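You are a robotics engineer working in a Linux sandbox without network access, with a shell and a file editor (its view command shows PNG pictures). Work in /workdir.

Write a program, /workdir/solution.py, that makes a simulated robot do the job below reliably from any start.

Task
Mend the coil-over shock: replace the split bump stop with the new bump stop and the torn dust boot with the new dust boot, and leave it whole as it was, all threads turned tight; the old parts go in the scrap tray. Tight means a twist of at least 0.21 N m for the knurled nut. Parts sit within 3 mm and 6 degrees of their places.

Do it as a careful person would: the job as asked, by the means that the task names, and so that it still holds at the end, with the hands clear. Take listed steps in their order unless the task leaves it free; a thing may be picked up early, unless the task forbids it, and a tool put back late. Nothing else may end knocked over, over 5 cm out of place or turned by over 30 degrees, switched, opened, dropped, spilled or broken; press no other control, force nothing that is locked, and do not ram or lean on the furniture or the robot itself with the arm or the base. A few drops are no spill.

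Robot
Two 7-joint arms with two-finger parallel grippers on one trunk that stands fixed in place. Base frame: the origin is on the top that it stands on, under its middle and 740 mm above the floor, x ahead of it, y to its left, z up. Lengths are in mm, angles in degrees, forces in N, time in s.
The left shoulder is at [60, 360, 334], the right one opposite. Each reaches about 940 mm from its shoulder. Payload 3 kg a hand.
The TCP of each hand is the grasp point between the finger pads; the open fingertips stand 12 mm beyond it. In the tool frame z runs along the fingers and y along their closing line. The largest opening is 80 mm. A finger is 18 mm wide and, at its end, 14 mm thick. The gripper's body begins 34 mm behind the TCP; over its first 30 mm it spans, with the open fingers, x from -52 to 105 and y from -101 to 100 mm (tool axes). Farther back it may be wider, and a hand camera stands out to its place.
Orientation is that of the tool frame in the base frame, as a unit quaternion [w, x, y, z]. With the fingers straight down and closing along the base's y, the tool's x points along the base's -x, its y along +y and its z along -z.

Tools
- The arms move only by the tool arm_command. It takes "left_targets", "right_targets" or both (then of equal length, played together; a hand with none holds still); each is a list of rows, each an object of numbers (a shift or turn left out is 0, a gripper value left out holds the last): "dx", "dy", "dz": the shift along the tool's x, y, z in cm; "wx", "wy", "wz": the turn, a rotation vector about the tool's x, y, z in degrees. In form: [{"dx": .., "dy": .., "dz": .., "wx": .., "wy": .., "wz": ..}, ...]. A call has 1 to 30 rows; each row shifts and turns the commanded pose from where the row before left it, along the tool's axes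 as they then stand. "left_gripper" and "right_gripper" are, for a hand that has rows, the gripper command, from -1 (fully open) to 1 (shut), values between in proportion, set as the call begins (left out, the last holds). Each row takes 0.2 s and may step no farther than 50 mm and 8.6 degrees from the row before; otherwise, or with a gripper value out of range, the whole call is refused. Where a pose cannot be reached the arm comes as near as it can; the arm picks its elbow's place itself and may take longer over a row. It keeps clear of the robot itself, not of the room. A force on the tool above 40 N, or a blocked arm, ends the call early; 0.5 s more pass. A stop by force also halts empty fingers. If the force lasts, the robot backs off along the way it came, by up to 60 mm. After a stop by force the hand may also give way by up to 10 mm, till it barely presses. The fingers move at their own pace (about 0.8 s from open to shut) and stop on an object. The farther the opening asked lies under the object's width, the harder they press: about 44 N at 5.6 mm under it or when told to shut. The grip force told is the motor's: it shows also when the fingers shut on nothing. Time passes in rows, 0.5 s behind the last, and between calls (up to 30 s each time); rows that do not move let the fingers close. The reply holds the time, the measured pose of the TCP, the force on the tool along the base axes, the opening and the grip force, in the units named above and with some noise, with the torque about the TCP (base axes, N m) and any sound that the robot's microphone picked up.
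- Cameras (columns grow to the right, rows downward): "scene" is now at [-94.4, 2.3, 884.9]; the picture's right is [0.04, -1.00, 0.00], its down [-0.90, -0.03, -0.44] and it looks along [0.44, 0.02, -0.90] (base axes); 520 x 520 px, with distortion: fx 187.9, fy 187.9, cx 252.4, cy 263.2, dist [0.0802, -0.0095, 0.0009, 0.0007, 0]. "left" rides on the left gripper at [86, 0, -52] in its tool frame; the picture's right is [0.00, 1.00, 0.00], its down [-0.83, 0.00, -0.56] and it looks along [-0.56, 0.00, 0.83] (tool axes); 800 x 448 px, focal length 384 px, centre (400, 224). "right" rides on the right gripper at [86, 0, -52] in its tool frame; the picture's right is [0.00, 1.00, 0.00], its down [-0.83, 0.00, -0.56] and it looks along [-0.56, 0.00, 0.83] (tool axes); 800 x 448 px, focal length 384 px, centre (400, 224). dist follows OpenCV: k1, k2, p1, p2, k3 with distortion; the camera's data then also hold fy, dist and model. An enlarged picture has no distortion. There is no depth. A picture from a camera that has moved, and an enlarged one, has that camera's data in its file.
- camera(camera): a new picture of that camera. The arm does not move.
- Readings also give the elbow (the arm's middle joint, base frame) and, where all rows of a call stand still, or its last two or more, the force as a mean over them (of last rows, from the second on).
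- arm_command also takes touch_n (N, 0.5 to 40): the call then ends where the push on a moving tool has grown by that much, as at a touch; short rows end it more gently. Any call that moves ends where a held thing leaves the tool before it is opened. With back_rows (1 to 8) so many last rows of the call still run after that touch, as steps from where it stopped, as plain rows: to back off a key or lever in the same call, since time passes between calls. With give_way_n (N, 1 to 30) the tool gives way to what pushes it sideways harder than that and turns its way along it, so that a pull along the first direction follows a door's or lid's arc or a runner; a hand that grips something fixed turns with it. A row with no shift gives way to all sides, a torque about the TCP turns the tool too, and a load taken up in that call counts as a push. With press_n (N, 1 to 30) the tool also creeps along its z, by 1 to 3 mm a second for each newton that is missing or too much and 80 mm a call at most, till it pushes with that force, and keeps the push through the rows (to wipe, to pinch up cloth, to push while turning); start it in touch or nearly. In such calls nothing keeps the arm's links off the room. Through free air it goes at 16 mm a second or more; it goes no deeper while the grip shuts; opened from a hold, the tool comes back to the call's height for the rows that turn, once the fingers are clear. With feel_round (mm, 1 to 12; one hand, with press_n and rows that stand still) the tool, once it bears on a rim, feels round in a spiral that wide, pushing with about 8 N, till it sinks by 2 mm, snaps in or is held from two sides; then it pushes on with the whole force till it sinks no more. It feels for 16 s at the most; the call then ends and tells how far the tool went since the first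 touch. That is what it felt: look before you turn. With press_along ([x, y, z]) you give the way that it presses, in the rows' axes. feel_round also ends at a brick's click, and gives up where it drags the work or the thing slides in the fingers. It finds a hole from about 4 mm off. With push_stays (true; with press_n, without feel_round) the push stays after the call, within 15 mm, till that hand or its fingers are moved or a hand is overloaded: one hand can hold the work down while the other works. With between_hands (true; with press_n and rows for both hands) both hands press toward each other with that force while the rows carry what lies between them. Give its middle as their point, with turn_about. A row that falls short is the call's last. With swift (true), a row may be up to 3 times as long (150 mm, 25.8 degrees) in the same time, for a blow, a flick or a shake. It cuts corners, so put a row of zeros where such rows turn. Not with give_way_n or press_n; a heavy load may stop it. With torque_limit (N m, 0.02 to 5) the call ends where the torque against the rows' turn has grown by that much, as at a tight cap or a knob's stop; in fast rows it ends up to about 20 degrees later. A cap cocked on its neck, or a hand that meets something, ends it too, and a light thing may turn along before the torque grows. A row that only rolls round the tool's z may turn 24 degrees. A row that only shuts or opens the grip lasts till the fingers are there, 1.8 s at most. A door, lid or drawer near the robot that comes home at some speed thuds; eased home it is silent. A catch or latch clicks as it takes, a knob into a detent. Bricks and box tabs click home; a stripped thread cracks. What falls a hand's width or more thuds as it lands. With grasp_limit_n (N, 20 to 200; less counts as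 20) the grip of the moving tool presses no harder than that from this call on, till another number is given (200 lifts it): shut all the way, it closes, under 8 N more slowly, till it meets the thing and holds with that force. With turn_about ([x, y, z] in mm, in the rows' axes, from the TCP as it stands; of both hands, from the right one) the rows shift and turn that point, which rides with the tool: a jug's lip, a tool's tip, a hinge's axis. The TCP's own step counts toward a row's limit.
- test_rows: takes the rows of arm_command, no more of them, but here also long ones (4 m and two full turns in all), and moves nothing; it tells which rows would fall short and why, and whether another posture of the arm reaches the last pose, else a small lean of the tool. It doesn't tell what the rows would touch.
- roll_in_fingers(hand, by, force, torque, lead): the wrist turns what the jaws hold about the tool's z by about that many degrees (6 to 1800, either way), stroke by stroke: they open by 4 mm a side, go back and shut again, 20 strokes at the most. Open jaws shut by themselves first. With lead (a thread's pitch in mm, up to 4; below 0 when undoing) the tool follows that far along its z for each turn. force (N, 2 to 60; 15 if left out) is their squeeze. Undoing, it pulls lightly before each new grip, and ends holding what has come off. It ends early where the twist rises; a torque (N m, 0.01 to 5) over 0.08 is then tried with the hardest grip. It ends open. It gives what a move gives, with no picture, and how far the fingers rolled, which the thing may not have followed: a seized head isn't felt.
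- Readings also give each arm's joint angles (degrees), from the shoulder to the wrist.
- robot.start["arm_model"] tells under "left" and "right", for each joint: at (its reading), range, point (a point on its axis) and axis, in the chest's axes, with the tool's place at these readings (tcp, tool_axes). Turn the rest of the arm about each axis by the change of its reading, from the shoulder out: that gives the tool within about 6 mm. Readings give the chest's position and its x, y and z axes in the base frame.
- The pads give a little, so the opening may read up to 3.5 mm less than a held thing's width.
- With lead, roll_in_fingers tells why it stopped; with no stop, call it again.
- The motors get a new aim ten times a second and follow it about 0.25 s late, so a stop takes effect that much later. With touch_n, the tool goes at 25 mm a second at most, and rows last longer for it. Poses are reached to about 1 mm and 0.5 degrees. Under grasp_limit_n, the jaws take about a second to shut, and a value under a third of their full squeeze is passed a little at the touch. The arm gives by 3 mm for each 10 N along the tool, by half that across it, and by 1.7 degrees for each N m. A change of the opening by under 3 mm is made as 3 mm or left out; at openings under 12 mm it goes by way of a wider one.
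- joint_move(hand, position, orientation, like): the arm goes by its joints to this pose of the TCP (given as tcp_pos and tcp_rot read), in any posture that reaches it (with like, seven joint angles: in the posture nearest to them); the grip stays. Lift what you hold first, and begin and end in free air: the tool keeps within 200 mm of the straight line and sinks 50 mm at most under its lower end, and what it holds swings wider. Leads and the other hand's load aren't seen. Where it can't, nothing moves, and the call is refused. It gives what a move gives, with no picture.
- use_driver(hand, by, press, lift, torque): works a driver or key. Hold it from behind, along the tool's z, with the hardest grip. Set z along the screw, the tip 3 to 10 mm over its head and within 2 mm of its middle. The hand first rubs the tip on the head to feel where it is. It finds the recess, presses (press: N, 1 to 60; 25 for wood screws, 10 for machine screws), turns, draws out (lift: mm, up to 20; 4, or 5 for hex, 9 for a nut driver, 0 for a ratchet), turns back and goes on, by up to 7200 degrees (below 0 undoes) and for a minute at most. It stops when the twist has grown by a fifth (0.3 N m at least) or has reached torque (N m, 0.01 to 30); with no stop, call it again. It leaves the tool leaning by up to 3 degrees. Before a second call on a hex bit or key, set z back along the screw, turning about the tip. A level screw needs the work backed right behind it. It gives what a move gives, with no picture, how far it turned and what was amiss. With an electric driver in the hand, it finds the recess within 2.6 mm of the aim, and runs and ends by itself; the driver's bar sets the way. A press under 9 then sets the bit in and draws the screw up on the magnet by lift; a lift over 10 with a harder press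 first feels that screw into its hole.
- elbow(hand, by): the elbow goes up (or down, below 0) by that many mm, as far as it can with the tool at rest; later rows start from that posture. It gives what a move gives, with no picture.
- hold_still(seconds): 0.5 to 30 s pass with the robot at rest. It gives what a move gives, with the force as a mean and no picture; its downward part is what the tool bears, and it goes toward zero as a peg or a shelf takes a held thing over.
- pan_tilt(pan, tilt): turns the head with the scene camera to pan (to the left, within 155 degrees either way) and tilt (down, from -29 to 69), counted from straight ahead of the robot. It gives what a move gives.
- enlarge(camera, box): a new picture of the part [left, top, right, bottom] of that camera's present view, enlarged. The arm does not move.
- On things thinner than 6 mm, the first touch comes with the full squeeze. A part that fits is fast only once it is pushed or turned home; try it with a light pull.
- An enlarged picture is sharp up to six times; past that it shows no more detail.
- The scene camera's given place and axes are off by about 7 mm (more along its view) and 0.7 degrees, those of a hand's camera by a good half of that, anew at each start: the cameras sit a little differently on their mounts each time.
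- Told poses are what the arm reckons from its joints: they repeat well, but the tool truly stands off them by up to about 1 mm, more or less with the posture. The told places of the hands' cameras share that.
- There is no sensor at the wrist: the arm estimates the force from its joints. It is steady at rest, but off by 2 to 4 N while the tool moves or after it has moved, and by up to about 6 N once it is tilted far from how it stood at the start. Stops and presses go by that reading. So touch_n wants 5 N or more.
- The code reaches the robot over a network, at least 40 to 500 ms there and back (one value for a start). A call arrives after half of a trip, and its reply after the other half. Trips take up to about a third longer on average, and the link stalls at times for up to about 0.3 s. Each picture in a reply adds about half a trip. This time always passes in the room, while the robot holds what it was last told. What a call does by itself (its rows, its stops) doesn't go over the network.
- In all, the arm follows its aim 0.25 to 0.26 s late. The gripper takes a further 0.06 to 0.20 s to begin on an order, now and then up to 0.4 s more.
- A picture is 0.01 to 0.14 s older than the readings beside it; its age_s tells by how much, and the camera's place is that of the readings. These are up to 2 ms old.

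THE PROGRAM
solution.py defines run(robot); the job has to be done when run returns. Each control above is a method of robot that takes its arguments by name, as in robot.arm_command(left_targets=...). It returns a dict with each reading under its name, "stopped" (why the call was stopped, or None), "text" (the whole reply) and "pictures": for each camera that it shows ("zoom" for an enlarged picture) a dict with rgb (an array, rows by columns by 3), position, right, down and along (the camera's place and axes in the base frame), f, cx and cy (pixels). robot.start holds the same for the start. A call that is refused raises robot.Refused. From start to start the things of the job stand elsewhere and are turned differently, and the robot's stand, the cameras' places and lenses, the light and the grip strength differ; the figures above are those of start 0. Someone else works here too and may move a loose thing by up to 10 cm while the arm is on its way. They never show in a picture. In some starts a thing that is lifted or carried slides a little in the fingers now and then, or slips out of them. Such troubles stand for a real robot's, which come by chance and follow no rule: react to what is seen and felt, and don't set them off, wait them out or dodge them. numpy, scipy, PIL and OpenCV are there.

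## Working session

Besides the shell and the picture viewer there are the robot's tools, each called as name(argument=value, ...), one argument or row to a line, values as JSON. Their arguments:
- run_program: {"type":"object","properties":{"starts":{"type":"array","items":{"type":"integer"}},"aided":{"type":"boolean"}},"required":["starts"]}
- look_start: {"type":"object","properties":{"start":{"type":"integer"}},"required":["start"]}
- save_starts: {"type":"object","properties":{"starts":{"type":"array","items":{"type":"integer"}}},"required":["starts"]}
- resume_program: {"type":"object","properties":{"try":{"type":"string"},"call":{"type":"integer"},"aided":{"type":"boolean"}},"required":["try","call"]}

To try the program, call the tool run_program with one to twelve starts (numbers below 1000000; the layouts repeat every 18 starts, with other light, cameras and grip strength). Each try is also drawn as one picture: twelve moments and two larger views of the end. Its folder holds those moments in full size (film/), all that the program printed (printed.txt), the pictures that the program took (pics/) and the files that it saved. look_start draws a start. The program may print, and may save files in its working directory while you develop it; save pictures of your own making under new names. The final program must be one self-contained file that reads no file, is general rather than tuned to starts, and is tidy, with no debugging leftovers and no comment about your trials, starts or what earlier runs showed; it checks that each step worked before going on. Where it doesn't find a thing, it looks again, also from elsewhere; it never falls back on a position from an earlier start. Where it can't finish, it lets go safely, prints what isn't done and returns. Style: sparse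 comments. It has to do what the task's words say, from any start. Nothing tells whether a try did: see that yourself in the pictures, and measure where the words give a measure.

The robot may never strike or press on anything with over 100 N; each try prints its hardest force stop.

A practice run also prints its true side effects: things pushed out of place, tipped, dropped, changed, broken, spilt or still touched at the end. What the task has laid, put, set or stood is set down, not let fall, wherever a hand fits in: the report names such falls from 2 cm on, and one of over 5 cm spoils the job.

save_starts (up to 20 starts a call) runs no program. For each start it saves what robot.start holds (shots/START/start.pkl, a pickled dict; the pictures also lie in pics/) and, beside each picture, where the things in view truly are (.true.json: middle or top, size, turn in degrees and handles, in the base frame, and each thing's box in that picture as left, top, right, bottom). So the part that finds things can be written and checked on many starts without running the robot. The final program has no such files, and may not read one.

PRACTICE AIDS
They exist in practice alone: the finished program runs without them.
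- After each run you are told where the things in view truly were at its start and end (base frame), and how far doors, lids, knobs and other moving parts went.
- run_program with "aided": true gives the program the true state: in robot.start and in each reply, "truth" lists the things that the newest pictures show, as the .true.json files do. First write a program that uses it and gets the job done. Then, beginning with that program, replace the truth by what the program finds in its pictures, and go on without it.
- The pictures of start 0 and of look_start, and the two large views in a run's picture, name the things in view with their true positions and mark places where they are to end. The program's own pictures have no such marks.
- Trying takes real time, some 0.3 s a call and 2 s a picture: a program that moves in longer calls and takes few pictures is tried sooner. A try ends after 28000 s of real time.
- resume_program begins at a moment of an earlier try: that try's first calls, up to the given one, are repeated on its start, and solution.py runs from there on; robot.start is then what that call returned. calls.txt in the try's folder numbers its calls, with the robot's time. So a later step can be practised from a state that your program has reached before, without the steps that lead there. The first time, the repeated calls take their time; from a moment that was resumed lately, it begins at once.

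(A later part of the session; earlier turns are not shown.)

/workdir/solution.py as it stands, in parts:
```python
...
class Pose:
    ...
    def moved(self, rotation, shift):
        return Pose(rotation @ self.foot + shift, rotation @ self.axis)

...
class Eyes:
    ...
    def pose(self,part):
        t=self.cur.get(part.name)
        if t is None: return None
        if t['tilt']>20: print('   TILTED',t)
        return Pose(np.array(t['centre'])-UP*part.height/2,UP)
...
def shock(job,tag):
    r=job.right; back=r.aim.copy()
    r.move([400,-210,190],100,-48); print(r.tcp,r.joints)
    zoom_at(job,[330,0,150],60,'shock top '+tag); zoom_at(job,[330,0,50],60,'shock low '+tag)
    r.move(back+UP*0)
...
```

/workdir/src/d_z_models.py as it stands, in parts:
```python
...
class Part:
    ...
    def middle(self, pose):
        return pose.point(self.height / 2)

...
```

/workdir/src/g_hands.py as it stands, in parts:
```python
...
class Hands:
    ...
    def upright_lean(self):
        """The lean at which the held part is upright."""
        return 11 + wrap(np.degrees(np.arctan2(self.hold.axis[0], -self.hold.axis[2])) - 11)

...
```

```bash
cd /workdir; cat > dev/trace.py <<'EOF'


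import json as _json, time as _time, sys as _sys, traceback as _tb
_S = dict(calls=0, t=0, T={}, fresh=set(), job=None, cpu=_time.process_time())
def LOG(d):
    d['call'] = _S['calls']
    open('log.jsonl', 'a').write(_json.dumps(d, default=lambda o: np.asarray(o).tolist()) + '\n')
def TR(*a):
    open('trace.txt', 'a').write(f"[{_S['calls']} {_S['t']:.0f}s] " + ' '.join(str(np.round(x, 2).tolist()) if isinstance(x, (np.ndarray, float, np.floating)) else str(x) for x in a) + '\n')
def _stack():
    f, names = _sys._getframe(2), []
    while f:
        if f.f_code.co_name not in ('g', 'wrapped', '<lambda>', '<listcomp>', '<genexpr>') and 'self' in f.f_locals: names.append(f.f_code.co_name)
        f = f.f_back
    return '/'.join(n for n in names[::-1] if n not in ('carry_out', 'bring', 'look', 'hand_view', 'head_view', 'command'))
class Spy:
    def __init__(s, robot):
        s._r = robot; s.start = {k: v for k, v in robot.start.items() if k != 'truth'}; s.Refused = robot.Refused
        _S['T'].update({t['name']: t for t in robot.start.get('truth') or []})
    def __getattr__(s, name):
        f = getattr(s._r, name)
        def g(**k):
            cpu = _time.process_time() - _S['cpu']
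            if cpu > 4: TR('cpu', round(cpu, 1), _stack())
            t0 = _time.time(); r = f(**k); _S['calls'] += 1; _S['t'] = r.get('t', _S['t']); _S['cpu'] = _time.process_time()
            d = dict(kind='call', name=name, t=r.get('t'), real=round(_time.time() - t0, 2), args={a: (b if 'targets' not in a else len(b)) for a, b in k.items()}, stopped=r.get('stopped'), truth=r.get('truth'), where=_stack())
            for h in ('left', 'right'):
                for key in ('_tcp_pos', '_tcp_rot', '_contact_force', '_moment', '_width', '_gripper_force', '_joint angles'): d[h + key] = r.get(h + key)
            extra = [l for l in r['text'].split('\n') if not l.startswith(('left', 'right', 'chest', 'head', 't:'))]
            d['text'] = extra
            LOG(d)
            job = _S['job']
            if name in ('camera', 'enlarge'):
                _S['T'].update({t['name']: t for t in r.get('truth') or []}); _S['fresh'] = {t['name'] for t in r.get('truth') or []}
                a = job.hands.arm; h = job.hands
                LOG(dict(kind='pic', tag=_stack(), side=k['camera'], tcp=a.tcp, tool=a.tool, width=a.width, lens=a.lens, truth=r.get('truth'),
                         step=job.steps[0][0] if job.steps else '', shock=job.bench.shock and [job.bench.shock.foot, job.bench.shock.frame], head_shift=job.bench.head_shift,
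                         tray=job.bench.tray and [job.bench.tray.foot, job.bench.tray.frame], leaflet=job.bench.leaflet and [job.bench.leaflet.foot, job.bench.leaflet.frame],
                         places={p.name: [q.foot, q.frame] for p, q in job.bench.places.items()}, held=h.held and [h.held.name, h.hold.foot, h.hold.frame]))
            if r.get('stopped'): TR('stop:', r['stopped'][:70], '|', _stack())
            for l in extra:
                if 'sound' in l or 'heard' in l: TR(l[:200]); print(f"   [{_S['calls']}]", l[:120])
            r.pop('truth', None)
            return r
        return g
def _err(part, pose):
    t = _S['T'].get(part.name)
    if pose is None: return 'none'
    out = f"at {np.round(part.middle(pose), 1).tolist()} tilt {pose.tilt:.0f}"
    if t: out += f" err {np.round(part.middle(pose) - t['centre'], 1).tolist()} truetilt {t.get('tilt')}" + ('' if part.name in _S['fresh'] else ' (stale)')
    return out
def _wrap(cls, name, before=None, after=None):
    f = getattr(cls, name)
    def wrapped(self, *a, **k):
        if before: before(self, *a, **k)
        r = f(self, *a, **k)
        if after: after(self, r, *a, **k)
        return r
    setattr(cls, name, wrapped)
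_wrap(Bench, 'keep', after=lambda s, r, part, score, pose, least=0.4: TR('  see', _stack().split('/')[-3:-1], part.name, float(score), 'OK' if r else 'NO', _err(part, pose)))
_wrap(Bench, 'survey', after=lambda s, r: TR('survey', s.shock.foot, float(s.shock.yaw), s.tray.foot, float(s.tray.yaw), s.leaflet.foot, float(s.leaflet.yaw)))
_wrap(Bench, 'calibrate', after=lambda s, r, arm, v: TR('calibrated', arm.side, arm.lens, s.shock.foot, _S['T'].get('knurled nut', {}).get('centre')))
_wrap(Bench, 'see_tray', after=lambda s, r, v: TR('  tray', r, s.tray.foot, float(s.tray.yaw), _S['T'].get('w scrap', {}).get('top'), _S['T'].get('w scrap', {}).get('yaw')))
_wrap(Hands, 'check_hold', after=lambda s, r, *a: TR('  hold', s.held.name, 'w', float(s.arm.width), s.held.middle(s.hold), 'lean', float(s.upright_lean()), _err(s.held, s.hold.moved(s.arm.tcp, s.arm.tool))))
_wrap(Hands, 'use', before=lambda s, arm: arm is s.arm or TR('use', arm.side))
_wrap(Job, 'bring', before=lambda s, title, *a: TR('=====', title))
for _n in 'choose_grip', 'choose_spot', 'choose_tray_spot':
    _wrap(Job, _n, after=lambda s, r, part, *a, _n=_n: TR('  ' + _n, part.name, r.arm.side, r.stance, 'room', float(r.room), 'open', r.opening))
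for _n in 'take_off', 'pick_up', 'put_on', 'set_down', 'find', 'inspect', 'sweep', 'unscrew', 'screw_on', 'tighten', 'let_go':
    _wrap(Job, _n, before=lambda s, *a, _n=_n, **k: TR(_n, getattr(a[0], 'name', a) if a else ''))
_wrap(Job, '__init__', after=lambda s, r, robot: _S.update(job=s))
_run, _print = run, print
def print(*a):
    TR('PRINT', *a); _print(f"[{_S['calls']}]", *a)
def run(robot):
    try:
        _run(Spy(robot))
    except Exception:
        print(_tb.format_exc())
    print('calls', _S['calls'], 'robot s', _S['t'], 'cpu s', round(_time.process_time()))
EOF
cat > dev/mk.sh <<'EOF'
cd /workdir
python3 - "$1" <<'P'
import glob,sys
text="\n\n\n".join(open(f).read().strip("\n") for f in sorted(glob.glob("src/*.py")))+"\n"
if sys.argv[1]=="dev": text+=open("dev/trace.py").read()
open("solution.py","w").write(text)
compile(text,"solution.py","exec")
P
wc -l solution.py
EOF
sh dev/mk.sh dev
cat > dev/undef.py <<'EOF'
import ast,builtins,sys,symtable
src=open('/workdir/solution.py').read(); tree=ast.parse(src)
top=symtable.symtable(src,'s','exec'); G={s.get_name() for s in top.get_symbols() if s.is_assigned() or s.is_imported() or s.is_namespace()}
def walk(t):
    for s in t.get_symbols():
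        if s.is_global() and s.is_referenced() and s.get_name() not in G and not hasattr(builtins,s.get_name()): print('undefined',s.get_name(),t.get_name())
        if t.get_type()=='function' and s.is_local() and not s.is_referenced() and not s.get_name().startswith('_') and s.get_name()!='self' and not any(s.get_name() in [x.get_name() for x in c.get_symbols()] for c in t.get_children()): print('unused',s.get_name(),t.get_name())
    for c in t.get_children(): walk(c)
walk(top)
attrs={n.attr for n in ast.walk(tree) if isinstance(n,ast.Attribute) and isinstance(n.ctx,ast.Load)}; names={n.id for n in ast.walk(tree) if isinstance(n,ast.Name) and isinstance(n.ctx,ast.Load)}
for n in ast.walk(tree):
    if isinstance(n,(ast.FunctionDef,ast.ClassDef)) and n.name not in attrs|names and not n.name.startswith('__'): print('never used',n.name)
    if isinstance(n,ast.Attribute) and isinstance(n.ctx,ast.Store) and n.attr not in attrs: print('never read',n.attr)
print([g for g in G if g not in names])
EOF
python3 dev/undef.py
```

```text
1567 solution.py
unused step lattice
unused opening finger_points
unused section finger_points
unused side finger_points
unused elbow link_points
unused eye edges
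unused points contains
unused eye edges
unused .0 genexpr
unused middle recognise
unused .0 genexpr
unused but blocks
unused but solids
unused .0 genexpr
unused .0 genexpr
unused .0 genexpr
unused .0 genexpr
unused lowest travel
unused turning travel
unused .0 genexpr
unused .0 genexpr
unused .0 genexpr
unused .0 genexpr
unused .0 genexpr
unused .0 genexpr
unused s lambda
unused least lambda
unused r lambda
unused r lambda
unused v lambda
unused v lambda
unused r lambda
unused a lambda
unused s lambda
unused a lambda
unused s lambda
unused a lambda
unused s lambda
unused k lambda
unused r lambda
unused robot lambda
[]
```

run_program(
  starts=[0,1,9],
  aided=true,
)

```text
start 0: the program ran to its end; ended at 703 s after 441 calls; force stops 0; side effects: none; picture: runs/027_start0/film.png
truly, at the start (base frame, mm): new bump stop middle [294.0, -146.0, 13.0], turned 115.0 degrees; new dust boot middle [152.0, -3.0, 44.0], turned -106.0 degrees; coil spring middle [280.0, -50.0, 114.0], turned -90.0 degrees; spring top cap middle [280.0, -50.0, 169.0], turned -90.0 degrees; knurled nut middle [280.0, -50.0, 188.0], turned -90.0 degrees; torn dust boot middle [280.0, -50.0, 106.0], turned -90.0 degrees; w scrap top [242.0, 172.0, 4.0], turned -52.0 degrees; leaflet middle [517.0, -319.0, 133.0], turned -98.0 degrees
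truly, at the end (base frame, mm): new dust boot middle [280.0, -50.0, 106.0], turned -105.0 degrees; coil spring middle [280.0, -50.0, 114.0], turned -92.0 degrees; spring top cap middle [280.0, -50.0, 168.0], turned -92.0 degrees; knurled nut middle [280.0, -50.0, 187.0], turned -79.0 degrees; split bump stop middle [206.0, 142.0, 17.0], turned 149.0 degrees; torn dust boot middle [289.0, 159.0, 48.0], turned -91.0 degrees; w scrap top [243.0, 172.0, 4.0], turned -52.0 degrees; leaflet middle [517.0, -319.0, 133.0], turned -98.0 degrees
[441] Done: the shock has its new bump stop and dust boot, and the old ones are in the scrap tray.
[441] calls 441 robot s 696.7 cpu s 72

start 1: the program ran to its end; ended at 666 s after 361 calls; force stops 0; side effects: w strut boot old was dropped, not set down; picture: runs/027_start1/film.png
truly, at the start (base frame, mm): new bump stop middle [264.0, -68.0, 13.0], turned 19.0 degrees; new dust boot middle [314.0, -150.0, 44.0], turned -133.0 degrees; coil spring middle [330.0, 50.0, 114.0], turned -90.0 degrees; spring top cap middle [330.0, 50.0, 169.0], turned -90.0 degrees; knurled nut middle [330.0, 50.0, 188.0], turned -90.0 degrees; torn dust boot middle [330.0, 50.0, 106.0], turned -90.0 degrees; w scrap top [348.0, 247.0, 4.0], turned -110.0 degrees; leaflet middle [599.0, -57.0, 133.0], turned -94.0 degrees
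truly, at the end (base frame, mm): new bump stop middle [264.0, -68.0, 13.0], turned 19.0 degrees; new dust boot middle [314.0, -150.0, 44.0], turned -133.0 degrees; coil spring middle [541.0, 366.0, 49.0], turned -90.0 degrees; spring top cap middle [150.0, -115.0, 11.0], turned -150.0 degrees; knurled nut middle [194.0, 36.0, 8.0], turned -13.0 degrees; split bump stop middle [330.0, 50.0, 125.0], turned -90.0 degrees; torn dust boot middle [272.0, 324.0, 45.0], turned 92.0 degrees; w scrap top [347.0, 247.0, 4.0], turned -110.0 degrees
[181]    [181] heard: thud
[182] Trying again to put the torn dust boot in the scrap tray: it slipped out of the fingers
[188] Trying again to put the torn dust boot in the scrap tray: it is not where it was
[209] Trying again to put the torn dust boot in the scrap tray: it is not where it was
[228] Trying again to put the torn dust boot in the scrap tray: it is not where it was
[250] Trying again to put the torn dust boot in the scrap tray: it is not where it was
[273] Trying again to put the torn dust boot in the scrap tray: it is not where it was
[292] Trying again to put the torn dust boot in the scrap tray: it is not where it was
[313] Trying again to put the torn dust boot in the scrap tray: it is not where it was
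[333] Trying again to put the torn dust boot in the scrap tray: it is not where it was
[353] Trying again to put the torn dust boot in the scrap tray: it is not where it was
[355] Stopped: too many attempts to put the torn dust boot in the scrap tray. Not done: put the torn dust boot in the scrap tray; put the split bump stop in the scrap tray; fit the new bump stop; fit the new dust boot; fit the coil spring; fit the spring top cap; screw the knurled nut tight; check that the torn dust boot is in the scrap tray; check that the split bump stop is in the scrap tray
[361] calls 361 robot s 665.6 cpu s 156

start 9: the program ran to its end; ended at 731 s after 551 calls; force stops 0; side effects: none; picture: runs/027_start9/film.png
truly, at the start (base frame, mm): new bump stop middle [465.0, -147.0, 13.0], turned -26.0 degrees; new dust boot middle [340.0, -341.0, 44.0], turned -3.0 degrees; coil spring middle [330.0, -100.0, 114.0], turned -90.0 degrees; spring top cap middle [330.0, -100.0, 169.0], turned -90.0 degrees; knurled nut middle [330.0, -100.0, 188.0], turned -90.0 degrees; torn dust boot middle [330.0, -100.0, 106.0], turned -90.0 degrees; w scrap top [271.0, 207.0, 4.0], turned -100.0 degrees; leaflet middle [614.0, -350.0, 133.0], turned -90.0 degrees
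truly, at the end (base frame, mm): new dust boot middle [330.0, -101.0, 106.0], turned -1.0 degrees; coil spring middle [329.0, -99.0, 114.0], turned -91.0 degrees; spring top cap middle [330.0, -100.0, 168.0], turned -91.0 degrees; knurled nut middle [330.0, -100.0, 187.0], turned -32.0 degrees; split bump stop middle [315.0, 201.0, 17.0], turned 17.0 degrees; torn dust boot middle [233.0, 173.0, 48.0], turned -88.0 degrees
[284]    [284] heard: thud
[285] Trying again to fit the new dust boot: it slipped out of the fingers
[551] Done: the shock has its new bump stop and dust boot, and the old ones are in the scrap tray.
[551] calls 551 robot s 726.0 cpu s 98
```

```bash
cd /workdir; cat runs/027_start0/trace.txt | cut -c1-210
```

```text
[0 0s] use right
[3 6s] survey [289.83, -45.72, -0.01] 0.39 [247.75, 175.37, -0.03] 129.25 [530.87, -311.56, 0.01] -7.02
[3 6s] cpu 8.9 prepare/calibrate/grip
[15 37s] calibrated right [-5.38, 4.53, -1.95, 0.05, 0.23, -0.06] [280.13, -49.65, -0.3] [280.0, -50.0, 188.0]
[15 37s] use left
[27 62s] calibrated left [1.39, -0.7, 6.33, -0.48, -0.29, -0.38] [279.93, -50.85, 0.67] [280.0, -50.0, 188.0]
[36 71s]   see ['prepare'] new dust boot 0.74 OK at [150.8, -6.2, 43.5] tilt 0 err [-1.2, -3.2, -0.5] truetilt 0
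[36 71s]   see ['prepare'] new bump stop 0.75 OK at [295.1, -147.3, 13.0] tilt 0 err [1.1, -1.3, -0.0] truetilt 0
[36 71s] sweep new dust boot
[36 71s] sweep new bump stop
[36 71s] ===== take off the knurled nut
[36 71s] take_off knurled nut
[36 71s] cpu 16.0 take_off/grip
[37 90s] inspect knurled nut
[41 97s]   see ['take_off', 'inspect'] knurled nut 0.65 OK at [280.0, -50.7, 188.0] tilt 0 err [-0.0, -0.7, -0.0] truetilt 0
[41 97s] unscrew 
[48 110s]   see ['unscrew', 'round_nut'] knurled nut 0.58 OK at [279.8, -50.9, 188.6] tilt 0 err [-0.2, -0.9, 0.6] truetilt 0
[55 122s]   see ['unscrew', 'round_nut'] knurled nut 0.54 OK at [280.1, -50.8, 189.7] tilt 0 err [0.1, -0.8, 0.7] truetilt 0
[62 134s]   see ['unscrew', 'round_nut'] knurled nut 0.52 OK at [280.0, -50.8, 191.0] tilt 0 err [0.0, -0.8, 1.0] truetilt 0
[69 146s]   see ['unscrew', 'round_nut'] knurled nut 0.51 OK at [279.8, -50.9, 192.3] tilt 0 err [-0.2, -0.9, 1.3] truetilt 0
[76 158s]   see ['unscrew', 'round_nut'] knurled nut 0.51 OK at [280.0, -50.8, 193.5] tilt 0 err [0.0, -0.8, 0.5] truetilt 0
[83 170s]   see ['unscrew', 'round_nut'] knurled nut 0.47 OK at [279.9, -50.9, 194.4] tilt 0 err [-0.1, -0.9, 0.4] truetilt 0
[92 184s]   see ['unscrew', 'round_nut'] knurled nut 0.48 OK at [279.9, -50.8, 195.7] tilt 0 err [-0.1, -0.8, 0.7] truetilt 0
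[101 198s]   see ['unscrew', 'round_nut'] knurled nut 0.53 OK at [279.9, -50.8, 196.9] tilt 0 err [-0.1, -0.8, 0.9] truetilt 0
[106 205s]   hold knurled nut w 29.8 [-0.58, -0.94, 5.72] lean 0.06 at [280.9, -50.8, 201.3] tilt 0 err [0.9, -0.8, 0.3] truetilt 0
[108 207s]   hold knurled nut w 29.8 [-0.74, -1.18, 5.7] lean 0.35 at [280.8, -51.0, 213.5] tilt 1 err [0.8, -1.0, 0.5] truetilt 0
[108 207s] set_down knurled nut
[108 207s]   choose_grip new dust boot left [150.78, -6.23, 72.98, 23.88, 10.0] room 23.54 open 66
[108 207s]   choose_grip new bump stop left [295.12, -147.26, 19.0, -85.16, 42.0] room 19.83 open 54
[108 207s]   choose_spot knurled nut left [429.52, 10.46, 13.71, -13.51, 0.35] room 40.11 open 52
[112 213s]   hold knurled nut w 29.8 [-1.19, -0.99, 5.47] lean 0.9 at [429.8, 9.0, 118.5] tilt 1 err [0.8, -1.0, 0.5] truetilt 0
[115 215s]   hold knurled nut w 29.8 [-1.41, -0.74, 5.52] lean 1.06 at [430.4, 10.1, 30.0] tilt 1 err [0.4, -0.9, 1.0] truetilt 0
[116 218s] stop: stopped in row 1 (left hand): the force on the tool changed by as much | set_aside/set_down/lower/move
[119 220s]   see ['set_aside', 'set_down'] knurled nut 0.68 OK at [430.8, 9.0, 8.0] tilt 0 err [0.8, -1.0, 0.0] truetilt 0
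[119 220s] ===== take off the spring top cap
[119 220s] take_off spring top cap
[120 222s] inspect spring top cap
[123 225s]   see ['take_off', 'inspect'] spring top cap 0.77 OK at [280.0, -50.6, 169.1] tilt 0 err [-0.0, -0.6, 0.1] truetilt 0
[128 231s]   hold spring top cap w 56.0 [0.33, -0.91, 7.78] lean 0.03 at [279.7, -51.6, 169.1] tilt 0 err [-0.3, -0.6, 0.1] truetilt 0
[130 234s]   hold spring top cap w 55.9 [-0.23, -1.09, 8.1] lean 0.43 at [279.8, -51.7, 215.9] tilt 1 err [-0.2, -0.7, 0.9] truetilt 0
[130 234s] set_down spring top cap
[130 234s]   choose_grip new dust boot left [150.78, -6.23, 72.98, -16.12, 10.0] room 21.61 open 66
[130 234s]   choose_grip new bump stop left [295.12, -147.26, 19.0, -90.16, 42.0] room 9.94 open 54
[130 234s]   choose_grip knurled nut left [430.8, 8.97, 13.54, -13.45, 0.0] room 38.9 open 52
[130 234s]   choose_spot spring top cap left [250.21, -289.78, 18.62, -23.76, 0.43] room 29.32 open 79.5
[134 240s]   hold spring top cap w 55.9 [-0.3, -0.44, 7.9] lean 0.22 at [249.7, -291.1, 120.9] tilt 0 err [-0.3, -1.1, 0.9] truetilt 0
[135 240s]   see ['set_aside', 'set_down'] new bump stop 0.7 OK at [294.1, -146.2, 13.0] tilt 0 err [0.1, -0.2, 0.0] truetilt 0
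[137 242s]   hold spring top cap w 55.9 [-0.19, -1.25, 7.35] lean 0.3 at [249.9, -290.4, 32.8] tilt 0 err [-0.1, -1.4, 0.8] truetilt 0
[138 245s] stop: stopped in row 1 (left hand): the force on the tool changed by as much | set_aside/set_down/lower/move
[141 247s]   see ['set_aside', 'set_down'] spring top cap 0.76 OK at [250.4, -290.9, 10.6] tilt 0 err [0.4, -0.9, -0.4] truetilt 0
[141 247s] ===== take off the coil spring
[141 247s] take_off coil spring
[142 248s] inspect coil spring
[145 252s]   see ['take_off', 'inspect'] coil spring 0.56 OK at [280.1, -51.0, 114.6] tilt 0 err [0.1, -1.0, 0.6] truetilt 0
[150 259s]   hold coil spring w 57.7 [0.48, -0.76, 47.41] lean 0.13 at [279.3, -51.3, 115.1] tilt 0 err [-0.7, -1.3, 1.1] truetilt 1
[158 269s]   hold coil spring w 57.7 [0.07, -0.56, 48.02] lean -0.06 at [279.3, -51.3, 209.6] tilt 1 err [0.3, -1.3, 0.6] truetilt 1
[159 269s]   see ['take_off', 'shake_off_boot'] torn dust boot 0.62 OK at [279.8, -50.9, 107.3] tilt 0 err [-0.2, -0.9, 1.3] truetilt 0
[161 272s]   hold coil spring w 57.7 [0.18, -0.61, 47.77] lean -0.03 at [279.0, -51.4, 254.1] tilt 1 err [0.0, -0.4, 1.1] truetilt 1
[161 272s] set_down coil spring
[161 272s]   choose_grip new dust boot left [150.78, -6.23, 72.98, -26.12, 10.0] room 24.44 open 66
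[161 272s]   choose_grip new bump stop left [294.07, -146.22, 19.04, -145.21, 50.0] room 4.29 open 44
[161 272s]   choose_grip knurled nut left [430.8, 8.97, 13.54, -23.45, 0.0] room 52.65 open 52
[161 272s]   choose_grip spring top cap left [250.4, -290.86, 18.57, -23.72, 0.0] room 28.48 open 79.5
[161 272s]   choose_spot coil spring left [460.33, 174.64, 96.81, -24.94, -0.03] room 50.66 open 80
[165 280s]   hold coil spring w 57.7 [0.62, -0.64, 47.84] lean -0.52 at [459.7, 173.6, 159.5] tilt 1 err [-0.3, -1.4, 0.5] truetilt 1
[166 280s]   see ['set_aside', 'set_down'] knurled nut 0.69 OK at [430.4, 8.5, 8.0] tilt 0 err [0.4, -1.5, -0.0] truetilt 0
[168 282s]   hold coil spring w 57.5 [0.46, -0.95, 48.47] lean -0.87 at [460.0, 173.9, 71.2] tilt 1 err [-0.0, -1.1, 0.2] truetilt 1
[169 284s] stop: stopped in row 1 (left hand): the force on the tool changed by as much | set_aside/set_down/lower/move
[172 286s]   see ['set_aside', 'set_down'] coil spring 0.67 OK at [460.3, 173.9, 48.8] tilt 0 err [0.3, -1.1, -0.2] truetilt 0
[172 286s] ===== put the torn dust boot in the scrap tray
[172 286s] take_off torn dust boot
[172 286s] cpu 5.0 take_off/grip
[173 293s] inspect torn dust boot
[176 297s]   see ['take_off', 'inspect'] torn dust boot 0.7 OK at [279.9, -51.2, 105.6] tilt 0 err [-0.1, -1.2, -0.4] truetilt 0
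[181 305s]   hold torn dust boot w 40.5 [-23.6, -1.59, 23.85] lean 42.66 at [280.5, -51.9, 102.5] tilt 1 err [0.5, -1.9, -3.5] truetilt 0
[182 306s] stop: stopped in row 1 (left hand): the force on the tool changed by as much | take_off/lift/move
[183 306s]   hold torn dust boot w 41.9 [-20.31, -1.33, 21.39] lean 43.16 at [279.9, -51.5, 106.5] tilt 0 err [-0.1, -1.5, 0.5] truetilt 0
[185 313s]   hold torn dust boot w 43.5 [-20.51, -1.29, 21.52] lean 43.28 at [279.8, -52.3, 248.1] tilt 0 err [-0.2, -1.3, 0.1] truetilt 0
[185 313s] set_down torn dust boot
[185 313s]   choose_tray_spot torn dust boot left [288.11, 159.37, 77.2, -21.59, 43.28] room 11.64 open 66
[189 319s]   hold torn dust boot w 43.5 [-19.77, -1.13, 21.59] lean 43.46 at [287.9, 158.6, 157.9] tilt 0 err [-0.1, -0.4, 0.9] truetilt 0
[190 319s]   see ['scrap', 'set_down'] new dust boot 0.68 OK at [151.4, -4.5, 43.5] tilt 0 err [-0.6, -1.5, -0.5] truetilt 0
[190 319s]   tray True [241.72, 171.15, 0.29] 128.07 [242.0, 172.0, 4.0] -52.0
[192 321s]   hold torn dust boot w 43.5 [-19.13, -1.38, 20.91] lean 43.39 at [287.9, 157.5, 70.9] tilt 0 err [-0.1, -1.5, 1.9] truetilt 0
[193 323s] stop: stopped in row 1 (left hand): the force on the tool changed by as much | scrap/set_down/lower/move
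[196 326s]   see ['scrap', 'set_down'] torn dust boot 0.75 OK at [287.9, 158.2, 47.6] tilt 0 err [-0.1, -0.8, -0.4] truetilt 0
[196 326s] ===== put the split bump stop in the scrap tray
[196 326s] take_off split bump stop
[197 327s] inspect split bump stop
[200 331s]   see ['take_off', 'inspect'] split bump stop 0.54 OK at [280.0, -51.0, 125.8] tilt 0 err [-0.0, -1.0, 0.8] truetilt 0
[205 338s]   hold split bump stop w 30.9 [-2.27, -1.08, 3.07] lean 42.36 at [279.1, -51.5, 125.9] tilt 0 err [0.1, -1.5, 0.9] truetilt 0
[207 343s]   hold split bump stop w 31.1 [-1.93, -0.94, 2.41] lean 42.46 at [279.0, -52.0, 219.4] tilt 0 err [-0.0, -1.0, 1.4] truetilt 0
[207 343s] set_down split bump stop
[207 343s]   choose_tray_spot split bump stop left [208.08, 143.68, 23.19, -135.8, 29.72] room 4.57 open 54
[211 351s]   hold split bump stop w 31.1 [-1.8, 0.74, 1.93] lean 42.41 at [207.9, 142.7, 130.7] tilt 13 err [-0.1, -0.3, 1.7] truetilt 12
[212 351s]   see ['scrap', 'set_down'] torn dust boot 0.76 OK at [288.6, 158.6, 47.5] tilt 0 err [0.6, -0.4, -0.5] truetilt 0
[212 351s]   tray True [242.33, 171.58, 0.49] 128.21 [242.0, 172.0, 4.0] -52.0
[214 354s]   hold split bump stop w 31.1 [-2.51, 0.52, 1.94] lean 42.46 at [208.6, 143.0, 41.5] tilt 13 err [-0.4, -1.0, 1.5] truetilt 12
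[215 356s] stop: stopped in row 1 (left hand): the force on the tool changed by as much | scrap/set_down/lower/move
[218 358s]   see ['scrap', 'set_down'] split bump stop 0.68 OK at [206.1, 141.2, 17.1] tilt 0 err [0.1, -0.8, 0.1] truetilt 0
[218 358s] ===== fit the new bump stop
[218 358s] pick_up new bump stop
[218 358s]   choose_grip new bump stop left [294.07, -146.22, 19.04, -90.21, 42.0] room 21.35 open 54
[222 365s]   see ['pick_up'] new bump stop 0.67 OK at [293.4, -147.3, 13.0] tilt 0 err [-0.6, -1.3, -0.0] truetilt 0
[222 365s]   see ['pick_up'] new dust boot 0.76 OK at [151.0, -3.1, 43.4] tilt 0 err [-1.0, -0.1, -0.6] truetilt 0
[222 365s]   see ['pick_up'] knurled nut 0.68 OK at [430.1, 9.7, 8.0] tilt 0 err [0.1, -0.3, -0.0] truetilt 0
[222 365s]   choose_grip new bump stop left [293.37, -147.32, 18.99, -90.33, 42.0] room 22.36 open 54
[224 368s]   see ['pick_up'] new bump stop 0.72 OK at [293.6, -147.3, 13.1] tilt 0 err [-0.4, -1.3, 0.1] truetilt 0
[224 368s]   choose_grip new bump stop left [293.57, -147.33, 19.1, -90.31, 42.0] room 22.39 open 54
[228 373s]   hold new bump stop w 27.9 [-4.67, -0.33, 4.68] lean 42.33 at [292.7, -147.6, 12.3] tilt 0 err [-0.3, -1.6, -0.7] truetilt 0
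[230 375s]   hold new bump stop w 27.3 [-3.41, -0.51, 3.75] lean 42.41 at [293.4, -147.3, 38.9] tilt 0 err [-0.6, -1.3, 0.9] truetilt 0
[230 375s] put_on new bump stop
[233 379s]   hold new bump stop w 27.3 [-3.6, 0.24, 3.63] lean 42.63 at [280.8, -51.1, 228.7] tilt 1 err [-0.2, -1.1, 0.7] truetilt 0
[235 380s]   hold new bump stop w 27.3 [-3.32, -0.18, 4.24] lean 42.65 at [279.6, -50.6, 210.5] tilt 1 err [-0.4, -0.6, 0.5] truetilt 0
[237 384s] stop: stopped in row 2 (left hand): the force on the tool changed by as much | put_on/move
[238 396s] stop: stopped in row 5 (left hand): it sank and bears again, or is held from | put_on/feel_in
[240 402s] inspect new bump stop
[242 404s]   see ['put_on', 'inspect'] new bump stop 0.5 OK at [280.3, -50.9, 125.0] tilt 0 err [-0.7, -0.9, -0.0] truetilt 0
[242 404s] ===== fit the new dust boot
[242 404s] pick_up new dust boot
[242 404s]   choose_grip new dust boot right [150.96, -3.13, 72.87, 60.75, 43.0] room 17.83 open 66
[242 404s] use right
[246 415s]   see ['pick_up'] new dust boot 0.79 OK at [152.7, -2.4, 43.5] tilt 0 err [0.7, 0.6, -0.5] truetilt 0
[246 415s]   see ['pick_up'] spring top cap 0.67 OK at [249.9, -289.3, 10.4] tilt 0 err [-0.1, 0.7, -0.6] truetilt 0
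[246 415s]   choose_grip new dust boot right [152.66, -2.41, 72.96, 60.52, 43.0] room 16.22 open 66
[248 417s]   see ['pick_up'] new dust boot 0.71 OK at [152.4, -2.4, 43.4] tilt 0 err [0.4, 0.6, -0.6] truetilt 0
[248 417s]   choose_grip new dust boot right [152.37, -2.43, 72.9, 60.56, 43.0] room 16.48 open 66
[252 422s]   hold new dust boot w 40.6 [-20.24, 0.65, 21.43] lean 42.82 at [152.2, -2.2, 43.0] tilt 0 err [0.2, 0.8, -1.0] truetilt 0
[254 424s]   hold new dust boot w 40.3 [-20.28, 0.29, 21.35] lean 42.84 at [152.0, -2.0, 67.9] tilt 0 err [0.0, 0.0, -0.1] truetilt 0
[254 424s] put_on new dust boot
[258 430s]   hold new dust boot w 40.2 [-20.21, 1.1, 21.44] lean 42.8 at [279.1, -49.6, 258.0] tilt 0 err [0.1, 0.4, -1.0] truetilt 1
[260 431s]   hold new dust boot w 40.2 [-20.45, 0.77, 21.8] lean 42.93 at [279.7, -49.6, 239.9] tilt 0 err [0.7, 0.4, -0.1] truetilt 1
[262 439s] stop: stopped in row 5 (right hand): the force on the tool changed by as muc | put_on/move
[264 445s] inspect new dust boot
[266 447s]   see ['put_on', 'inspect'] new dust boot 0.71 OK at [280.1, -49.6, 104.5] tilt 0 err [0.1, 0.4, -1.5] truetilt 0
[266 447s] ===== fit the coil spring
[266 447s] pick_up coil spring
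[266 447s]   choose_grip coil spring right [460.32, 173.91, 96.84, 63.16, 0.0] room 71.33 open 80
[269 451s]   see ['pick_up'] coil spring 0.74 OK at [460.7, 175.0, 48.7] tilt 0 err [0.7, 0.0, -0.3] truetilt 0
[269 451s]   choose_grip coil spring right [460.73, 175.01, 96.7, 63.19, 0.0] room 71.96 open 80
[271 454s]   see ['pick_up'] coil spring 0.71 OK at [460.9, 174.8, 48.7] tilt 0 err [0.9, -0.2, -0.3] truetilt 0
[271 454s]   choose_grip coil spring right [460.94, 174.77, 96.71, 63.16, 0.0] room 72.04 open 80
[275 460s]   hold coil spring w 57.8 [-1.01, 0.38, 47.71] lean -0.06 at [460.9, 175.4, 48.6] tilt 0 err [0.9, 0.4, -0.4] truetilt 0
[277 462s]   hold coil spring w 57.8 [-0.42, 0.75, 47.66] lean -0.08 at [459.9, 175.4, 73.7] tilt 0 err [0.9, 0.4, -0.3] truetilt 0
[277 462s] put_on coil spring
[280 467s]   hold coil spring w 57.8 [-0.65, 0.42, 47.65] lean 0.02 at [281.2, -50.5, 263.2] tilt 0 err [0.2, -0.5, 0.2] truetilt 0
[282 468s]   hold coil spring w 57.8 [-0.76, 0.73, 47.63] lean -0.07 at [280.2, -49.7, 245.4] tilt 0 err [0.2, 0.3, -0.6] truetilt 0
[284 476s] stop: stopped in row 3 (right hand): the force on the tool changed by as muc | put_on/move
[286 480s] inspect coil spring
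[288 481s]   see ['put_on', 'inspect'] coil spring 0.55 OK at [280.3, -49.6, 113.4] tilt 0 err [0.3, 0.4, -0.6] truetilt 0
[288 481s] ===== fit the spring top cap
[288 481s] pick_up spring top cap
[288 481s]   choose_grip spring top cap left [249.94, -289.26, 18.44, -28.72, 0.0] room 30.97 open 79.5
[288 481s] use left
[294 497s]   see ['pick_up'] spring top cap 0.73 OK at [250.1, -290.9, 10.5] tilt 0 err [0.1, -0.9, -0.5] truetilt 0
[294 497s]   choose_grip spring top cap left [250.08, -290.9, 18.47, -28.74, 0.0] room 31.08 open 79.5
[296 499s]   see ['pick_up'] spring top cap 0.66 OK at [250.4, -291.0, 10.8] tilt 0 err [0.4, -1.0, -0.2] truetilt 0
[296 499s]   choose_grip spring top cap left [250.36, -290.96, 18.81, -28.72, 0.0] room 31.39 open 79.5
[300 504s]   hold spring top cap w 56.6 [0.44, -0.88, 6.98] lean 0.3 at [249.1, -291.7, 11.7] tilt 0 err [0.1, -0.7, 0.7] truetilt 0
[302 506s]   hold spring top cap w 56.6 [0.63, -0.83, 7.35] lean 0.32 at [249.1, -291.2, 36.7] tilt 0 err [0.1, -1.2, 0.7] truetilt 0
[302 506s] put_on spring top cap
[305 511s]   hold spring top cap w 56.6 [0.65, -1.28, 7.01] lean 0.41 at [280.0, -51.3, 225.9] tilt 1 err [-0.0, -1.3, 0.9] truetilt 0
[307 512s]   hold spring top cap w 56.6 [0.88, -0.78, 7.26] lean 0.5 at [280.1, -50.4, 207.9] tilt 0 err [0.1, -0.4, 0.9] truetilt 0
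[309 516s] stop: stopped in row 1 (left hand): the force on the tool changed by as much | put_on/move
[311 520s] inspect spring top cap
[313 521s]   see ['put_on', 'inspect'] spring top cap 0.79 OK at [279.9, -51.3, 169.0] tilt 0 err [-0.1, -1.3, 0.0] truetilt 0
[313 521s] ===== screw the knurled nut tight
[313 521s] pick_up knurled nut
[313 521s]   choose_grip knurled nut left [430.07, 9.69, 13.49, -13.45, 0.0] room 39.59 open 52
[316 525s]   see ['pick_up'] knurled nut 0.7 OK at [430.5, 9.1, 8.0] tilt 0 err [0.5, -0.9, 0.0] truetilt 0
[316 525s]   choose_grip knurled nut left [430.52, 9.07, 13.52, -13.47, 0.0] room 39.17 open 52
[318 527s]   see ['pick_up'] knurled nut 0.62 OK at [430.8, 9.1, 8.0] tilt 0 err [0.8, -0.9, 0.0] truetilt 0
[318 527s]   choose_grip knurled nut left [430.81, 9.09, 13.54, -13.44, 0.0] room 38.89 open 52
[322 533s]   hold knurled nut w 29.8 [-0.47, -0.99, 4.36] lean 0.18 at [431.3, 8.2, 8.6] tilt 0 err [0.3, -0.8, 0.6] truetilt 0
[324 535s]   hold knurled nut w 29.8 [-0.33, -0.73, 4.74] lean 0.6 at [431.0, 8.4, 34.0] tilt 1 err [-0.0, -0.6, 1.0] truetilt 0
[324 535s] screw_on knurled nut
[327 539s]   hold knurled nut w 29.8 [0.39, -0.8, 4.05] lean 0.69 at [279.5, -51.0, 224.5] tilt 0 err [0.5, 0.0, 0.5] truetilt 1
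[329 541s]   hold knurled nut w 29.8 [0.31, -0.4, 4.11] lean 0.69 at [280.5, -50.2, 205.7] tilt 1 err [0.5, -0.2, 0.7] truetilt 0
[331 543s] stop: stopped in row 1 (left hand): the force on the tool changed by as much | screw_on/lower/move
[335 551s] tighten (np.float64(-251.8726942657582), np.float64(38.127305734241794))
[340 557s]   see ['tighten', 'round_nut'] knurled nut 0.46 OK at [280.0, -51.0, 196.3] tilt 0 err [0.0, -1.0, 1.3] truetilt 0
[347 569s]   see ['tighten', 'round_nut'] knurled nut 0.55 OK at [279.9, -50.8, 194.8] tilt 0 err [-0.1, -0.8, 0.8] truetilt 0
[354 583s]   see ['tighten', 'round_nut'] knurled nut 0.53 OK at [279.9, -50.8, 193.7] tilt 0 err [-0.1, -0.8, 0.7] truetilt 0
[361 596s]   see ['tighten', 'round_nut'] knurled nut 0.53 OK at [279.9, -50.9, 192.6] tilt 0 err [-0.1, -0.9, 0.6] truetilt 0
[364 600s] stop: stopped in row 3 (left hand): the torque grew by the amount asked; the | screw_on/tighten/roll
[368 603s]   see ['tighten', 'round_nut'] knurled nut 0.51 OK at [279.9, -50.8, 192.2] tilt 0 err [-0.1, -0.8, 0.2] truetilt 0
[375 615s]   see ['tighten', 'round_nut'] knurled nut 0.54 OK at [279.9, -50.7, 191.3] tilt 0 err [-0.1, -0.7, 1.3] truetilt 0
[382 628s]   see ['tighten', 'round_nut'] knurled nut 0.54 OK at [279.9, -50.8, 190.2] tilt 0 err [-0.1, -0.8, 1.2] truetilt 0
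[389 643s]   see ['tighten', 'round_nut'] knurled nut 0.55 OK at [279.9, -50.9, 188.8] tilt 0 err [-0.1, -0.9, 0.8] truetilt 0
[396 656s]   see ['tighten', 'round_nut'] knurled nut 0.53 OK at [279.9, -50.9, 187.7] tilt 0 err [-0.1, -0.9, 0.7] truetilt 0
[399 660s] stop: stopped in row 2 (left hand): the torque grew by the amount asked; the | screw_on/tighten/roll
[403 663s]   see ['tighten', 'round_nut'] knurled nut 0.53 OK at [279.8, -50.8, 187.7] tilt 0 err [-0.2, -0.8, 0.7] truetilt 0
[431 691s] inspect knurled nut
[433 692s]   see ['tighten', 'inspect'] knurled nut 0.6 OK at [279.9, -50.8, 187.5] tilt 0 err [-0.1, -0.8, 0.5] truetilt 0
[435 697s] survey [279.93, -50.85, 0.67] 0.02 [239.27, 170.52, -0.02] 129.25 [520.98, -316.62, 0.0] -7.02
[435 697s] cpu 4.6 scan
[441 697s]   see [] torn dust boot 0.74 OK at [285.8, 157.5, 47.5] tilt 0 err [-3.2, -1.5, -0.5] truetilt 0
[441 697s]   see [] split bump stop 0.61 OK at [203.6, 139.1, 17.0] tilt 0 err [-2.4, -2.9, 0.0] truetilt 0
[441 697s] ===== check that the torn dust boot is in the scrap tray
[441 697s] ===== check that the split bump stop is in the scrap tray
[441 697s] PRINT Done: the shock has its new bump stop and dust boot, and the old ones are in the scrap tray.
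[441 697s] PRINT calls 441 robot s 696.7 cpu s 72
```

```bash
cd /workdir; grep -n "" runs/027_start1/trace.txt | sed -n '50,125p' | cut -c1-230
```

```text
50:[134 236s] stop: stopped in row 1 (left hand): the force on the tool changed by as much | set_aside/set_down/lower/move
51:[137 238s]   see ['set_aside', 'set_down'] spring top cap 0.76 OK at [150.3, -114.4, 10.5] tilt 0 err [0.3, 0.6, -0.5] truetilt 0
52:[137 238s] ===== take off the coil spring
53:[137 238s] take_off coil spring
54:[138 240s] inspect coil spring
55:[141 243s]   see ['take_off', 'inspect'] coil spring 0.55 OK at [330.2, 50.6, 114.7] tilt 0 err [0.2, 0.6, 0.7] truetilt 0
56:[146 250s]   hold coil spring w 58.2 [-0.07, 0.02, 48.2] lean -0.08 at [330.2, 50.7, 114.6] tilt 0 err [0.2, 0.7, 0.6] truetilt 0
57:[154 260s]   hold coil spring w 58.2 [-0.11, -0.07, 48.12] lean -0.03 at [330.2, 50.9, 209.6] tilt 0 err [0.2, 0.9, 0.6] truetilt 0
58:[155 260s]   see ['take_off', 'shake_off_boot'] torn dust boot 0.51 OK at [330.2, 50.7, 107.8] tilt 0 err [0.2, 0.7, 1.8] truetilt 0
59:[157 263s]   hold coil spring w 58.2 [0.06, 0.13, 48.17] lean 0.22 at [329.8, 50.8, 254.1] tilt 0 err [-0.2, 0.8, 0.1] truetilt 0
60:[157 263s] set_down coil spring
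61:[157 263s]   choose_grip new dust boot left [314.91, -150.6, 73.02, -113.46, 43.0] room 34.49 open 66
62:[157 263s]   choose_grip new bump stop left [265.51, -68.08, 19.0, -184.34, 42.0] room 19.43 open 54
63:[157 263s]   choose_grip knurled nut left [194.38, 36.64, 13.54, -122.42, 0.0] room 25.81 open 52
64:[157 263s]   choose_grip spring top cap left [150.25, -114.39, 18.53, -89.22, 0.0] room 30.66 open 79.5
65:[157 263s]   choose_spot coil spring left [540.06, 365.43, 96.95, -89.32, 0.22] room 65.58 open 80
66:[162 271s]   hold coil spring w 58.2 [-0.27, -0.05, 47.57] lean -0.04 at [540.0, 365.7, 159.3] tilt 1 err [-0.0, 0.7, 0.3] truetilt 1
67:[163 271s]   see ['set_aside', 'set_down'] knurled nut 0.77 OK at [192.5, 38.8, 8.0] tilt 0 err [-1.5, 2.8, 0.0] truetilt 0
68:[165 273s]   hold coil spring w 58.2 [-0.24, 0.15, 47.7] lean -0.12 at [540.8, 366.0, 70.6] tilt 0 err [-0.2, 1.0, 0.6] truetilt 0
69:[166 275s] stop: stopped in row 1 (left hand): the force on the tool changed by as much | set_aside/set_down/lower/move
70:[169 278s]   see ['set_aside', 'set_down'] coil spring 0.71 OK at [541.1, 365.9, 49.0] tilt 0 err [0.1, -0.1, 0.0] truetilt 0
71:[169 278s] ===== put the torn dust boot in the scrap tray
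72:[169 278s] take_off torn dust boot
73:[170 281s] inspect torn dust boot
74:[172 284s]   see ['take_off', 'inspect'] torn dust boot 0.59 OK at [330.1, 50.7, 105.8] tilt 0 err [0.1, 0.7, -0.2] truetilt 0
75:[177 293s]   hold torn dust boot w 43.8 [-19.51, 0.3, 21.39] lean 43.16 at [330.1, 51.0, 106.2] tilt 0 err [0.1, 1.0, 0.2] truetilt 0
76:[179 300s]   hold torn dust boot w 44.3 [-19.97, 0.01, 21.22] lean 43.2 at [329.6, 50.9, 248.6] tilt 0 err [0.6, 0.9, 0.6] truetilt 0
77:[179 300s] set_down torn dust boot
78:[179 300s]   choose_tray_spot torn dust boot left [304.16, 219.49, 76.63, -89.91, 43.2] room 11.23 open 66
79:[181 304s] stop: stopped in row 6 (left hand): the held thing left the tool; the comman | scrap/set_down/travel/go/move
80:[181 304s] heard: thud
81:[181 304s] PRINT    [181] heard: thud
82:[182 304s] PRINT Trying again to put the torn dust boot in the scrap tray: it slipped out of the fingers
83:[184 307s] find torn dust boot
84:[185 307s]   see ['find'] torn dust boot 0.48 OK at [346.5, 111.3, 26.1] tilt 102 err [74.5, -212.7, -18.9] truetilt 133
85:[185 307s] pick_up torn dust boot
86:[185 307s]   choose_grip torn dust boot left [355.18, 135.71, 20.77, -109.54, -20.0] room 3.36 open 66
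87:[188 313s]   see ['pick_up'] torn dust boot 0.11 NO at [336.9, 98.2, 27.6] tilt 88 err [64.9, -225.8, -17.4] truetilt 133
88:[188 313s] PRINT Trying again to put the torn dust boot in the scrap tray: it is not where it was
89:[190 317s] find torn dust boot
90:[191 317s]   see ['find'] torn dust boot 0.34 NO at [206.8, -573.4, 27.2] tilt 92 err [-65.2, -897.4, -17.8] truetilt 133
91:[191 317s] inspect torn dust boot
92:[193 321s]   see ['find', 'inspect'] torn dust boot 0.05 NO at [330.2, 50.7, 105.4] tilt 0 err [58.2, -273.3, 60.4] truetilt 133
93:[195 324s]   see ['find', 'inspect'] torn dust boot 0.05 NO at [330.3, 51.0, 106.8] tilt 0 err [58.3, -273.0, 61.8] truetilt 133
94:[202 328s]   see ['find'] torn dust boot 0.5 OK at [282.6, 333.2, 26.1] tilt 99 err [10.6, 9.2, -18.9] truetilt 133
95:[202 328s] sweep torn dust boot
96:[202 328s] pick_up torn dust boot
97:[202 328s]   choose_grip torn dust boot right [256.51, 331.62, 21.83, 183.47, 10.0] room 7.73 open 66
98:[202 328s] use right
99:[202 328s] cpu 10.7 pick_up/grip
100:[209 354s]   see ['pick_up'] torn dust boot 0.24 NO at [276.1, 324.6, 52.0] tilt 35 err [4.1, 0.6, 7.0] truetilt 133
101:[209 354s] PRINT Trying again to put the torn dust boot in the scrap tray: it is not where it was
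102:[211 358s] find torn dust boot
103:[212 358s]   see ['find'] torn dust boot 0.24 NO at [277.4, 324.4, 51.6] tilt 32 err [5.4, 0.4, 6.6] truetilt 133
104:[212 358s] inspect torn dust boot
105:[214 364s]   see ['find', 'inspect'] torn dust boot 0.04 NO at [331.3, 49.7, 104.2] tilt 0 err [59.3, -274.3, 59.2] truetilt 133
106:[216 368s]   see ['find', 'inspect'] torn dust boot 0.07 NO at [331.2, 49.5, 103.7] tilt 0 err [59.2, -274.5, 58.7] truetilt 133
107:[223 373s]   see ['find'] torn dust boot 0.5 OK at [282.7, 333.2, 26.0] tilt 99 err [10.7, 9.2, -19.0] truetilt 133
108:[223 373s] sweep torn dust boot
109:[223 373s] pick_up torn dust boot
110:[223 373s]   choose_grip torn dust boot right [256.62, 331.67, 21.75, 183.34, 10.0] room 7.73 open 66
111:[223 373s] cpu 10.5 pick_up/grip
112:[228 395s]   see ['pick_up'] torn dust boot 0.25 NO at [300.1, 313.6, 27.1] tilt 92 err [28.1, -10.4, -17.9] truetilt 133
113:[228 395s] PRINT Trying again to put the torn dust boot in the scrap tray: it is not where it was
114:[230 400s] find torn dust boot
115:[231 400s]   see ['find'] torn dust boot 0.2 NO at [45.8, 36.0, 27.8] tilt 93 err [-226.2, -288.0, -17.2] truetilt 133
116:[231 400s] inspect torn dust boot
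117:[233 405s]   see ['find', 'inspect'] torn dust boot 0.04 NO at [331.3, 49.6, 104.2] tilt 0 err [59.3, -274.4, 59.2] truetilt 133
118:[235 409s]   see ['find', 'inspect'] torn dust boot 0.07 NO at [331.2, 49.4, 103.5] tilt 0 err [59.2, -274.6, 58.5] truetilt 133
119:[244 416s]   see ['find'] torn dust boot 0.5 OK at [282.8, 333.2, 26.0] tilt 99 err [10.8, 9.2, -19.0] truetilt 133
120:[244 416s] sweep torn dust boot
121:[244 416s] pick_up torn dust boot
122:[244 416s]   choose_grip torn dust boot right [256.65, 331.72, 21.69, 183.15, 10.0] room 7.85 open 66
123:[244 416s] cpu 8.9 pick_up/grip
124:[250 438s]   see ['pick_up'] torn dust boot 0.24 NO at [300.5, 313.5, 26.7] tilt 92 err [28.5, -10.5, -18.3] truetilt 133
125:[250 438s] PRINT Trying again to put the torn dust boot in the scrap tray: it is not where it was
```

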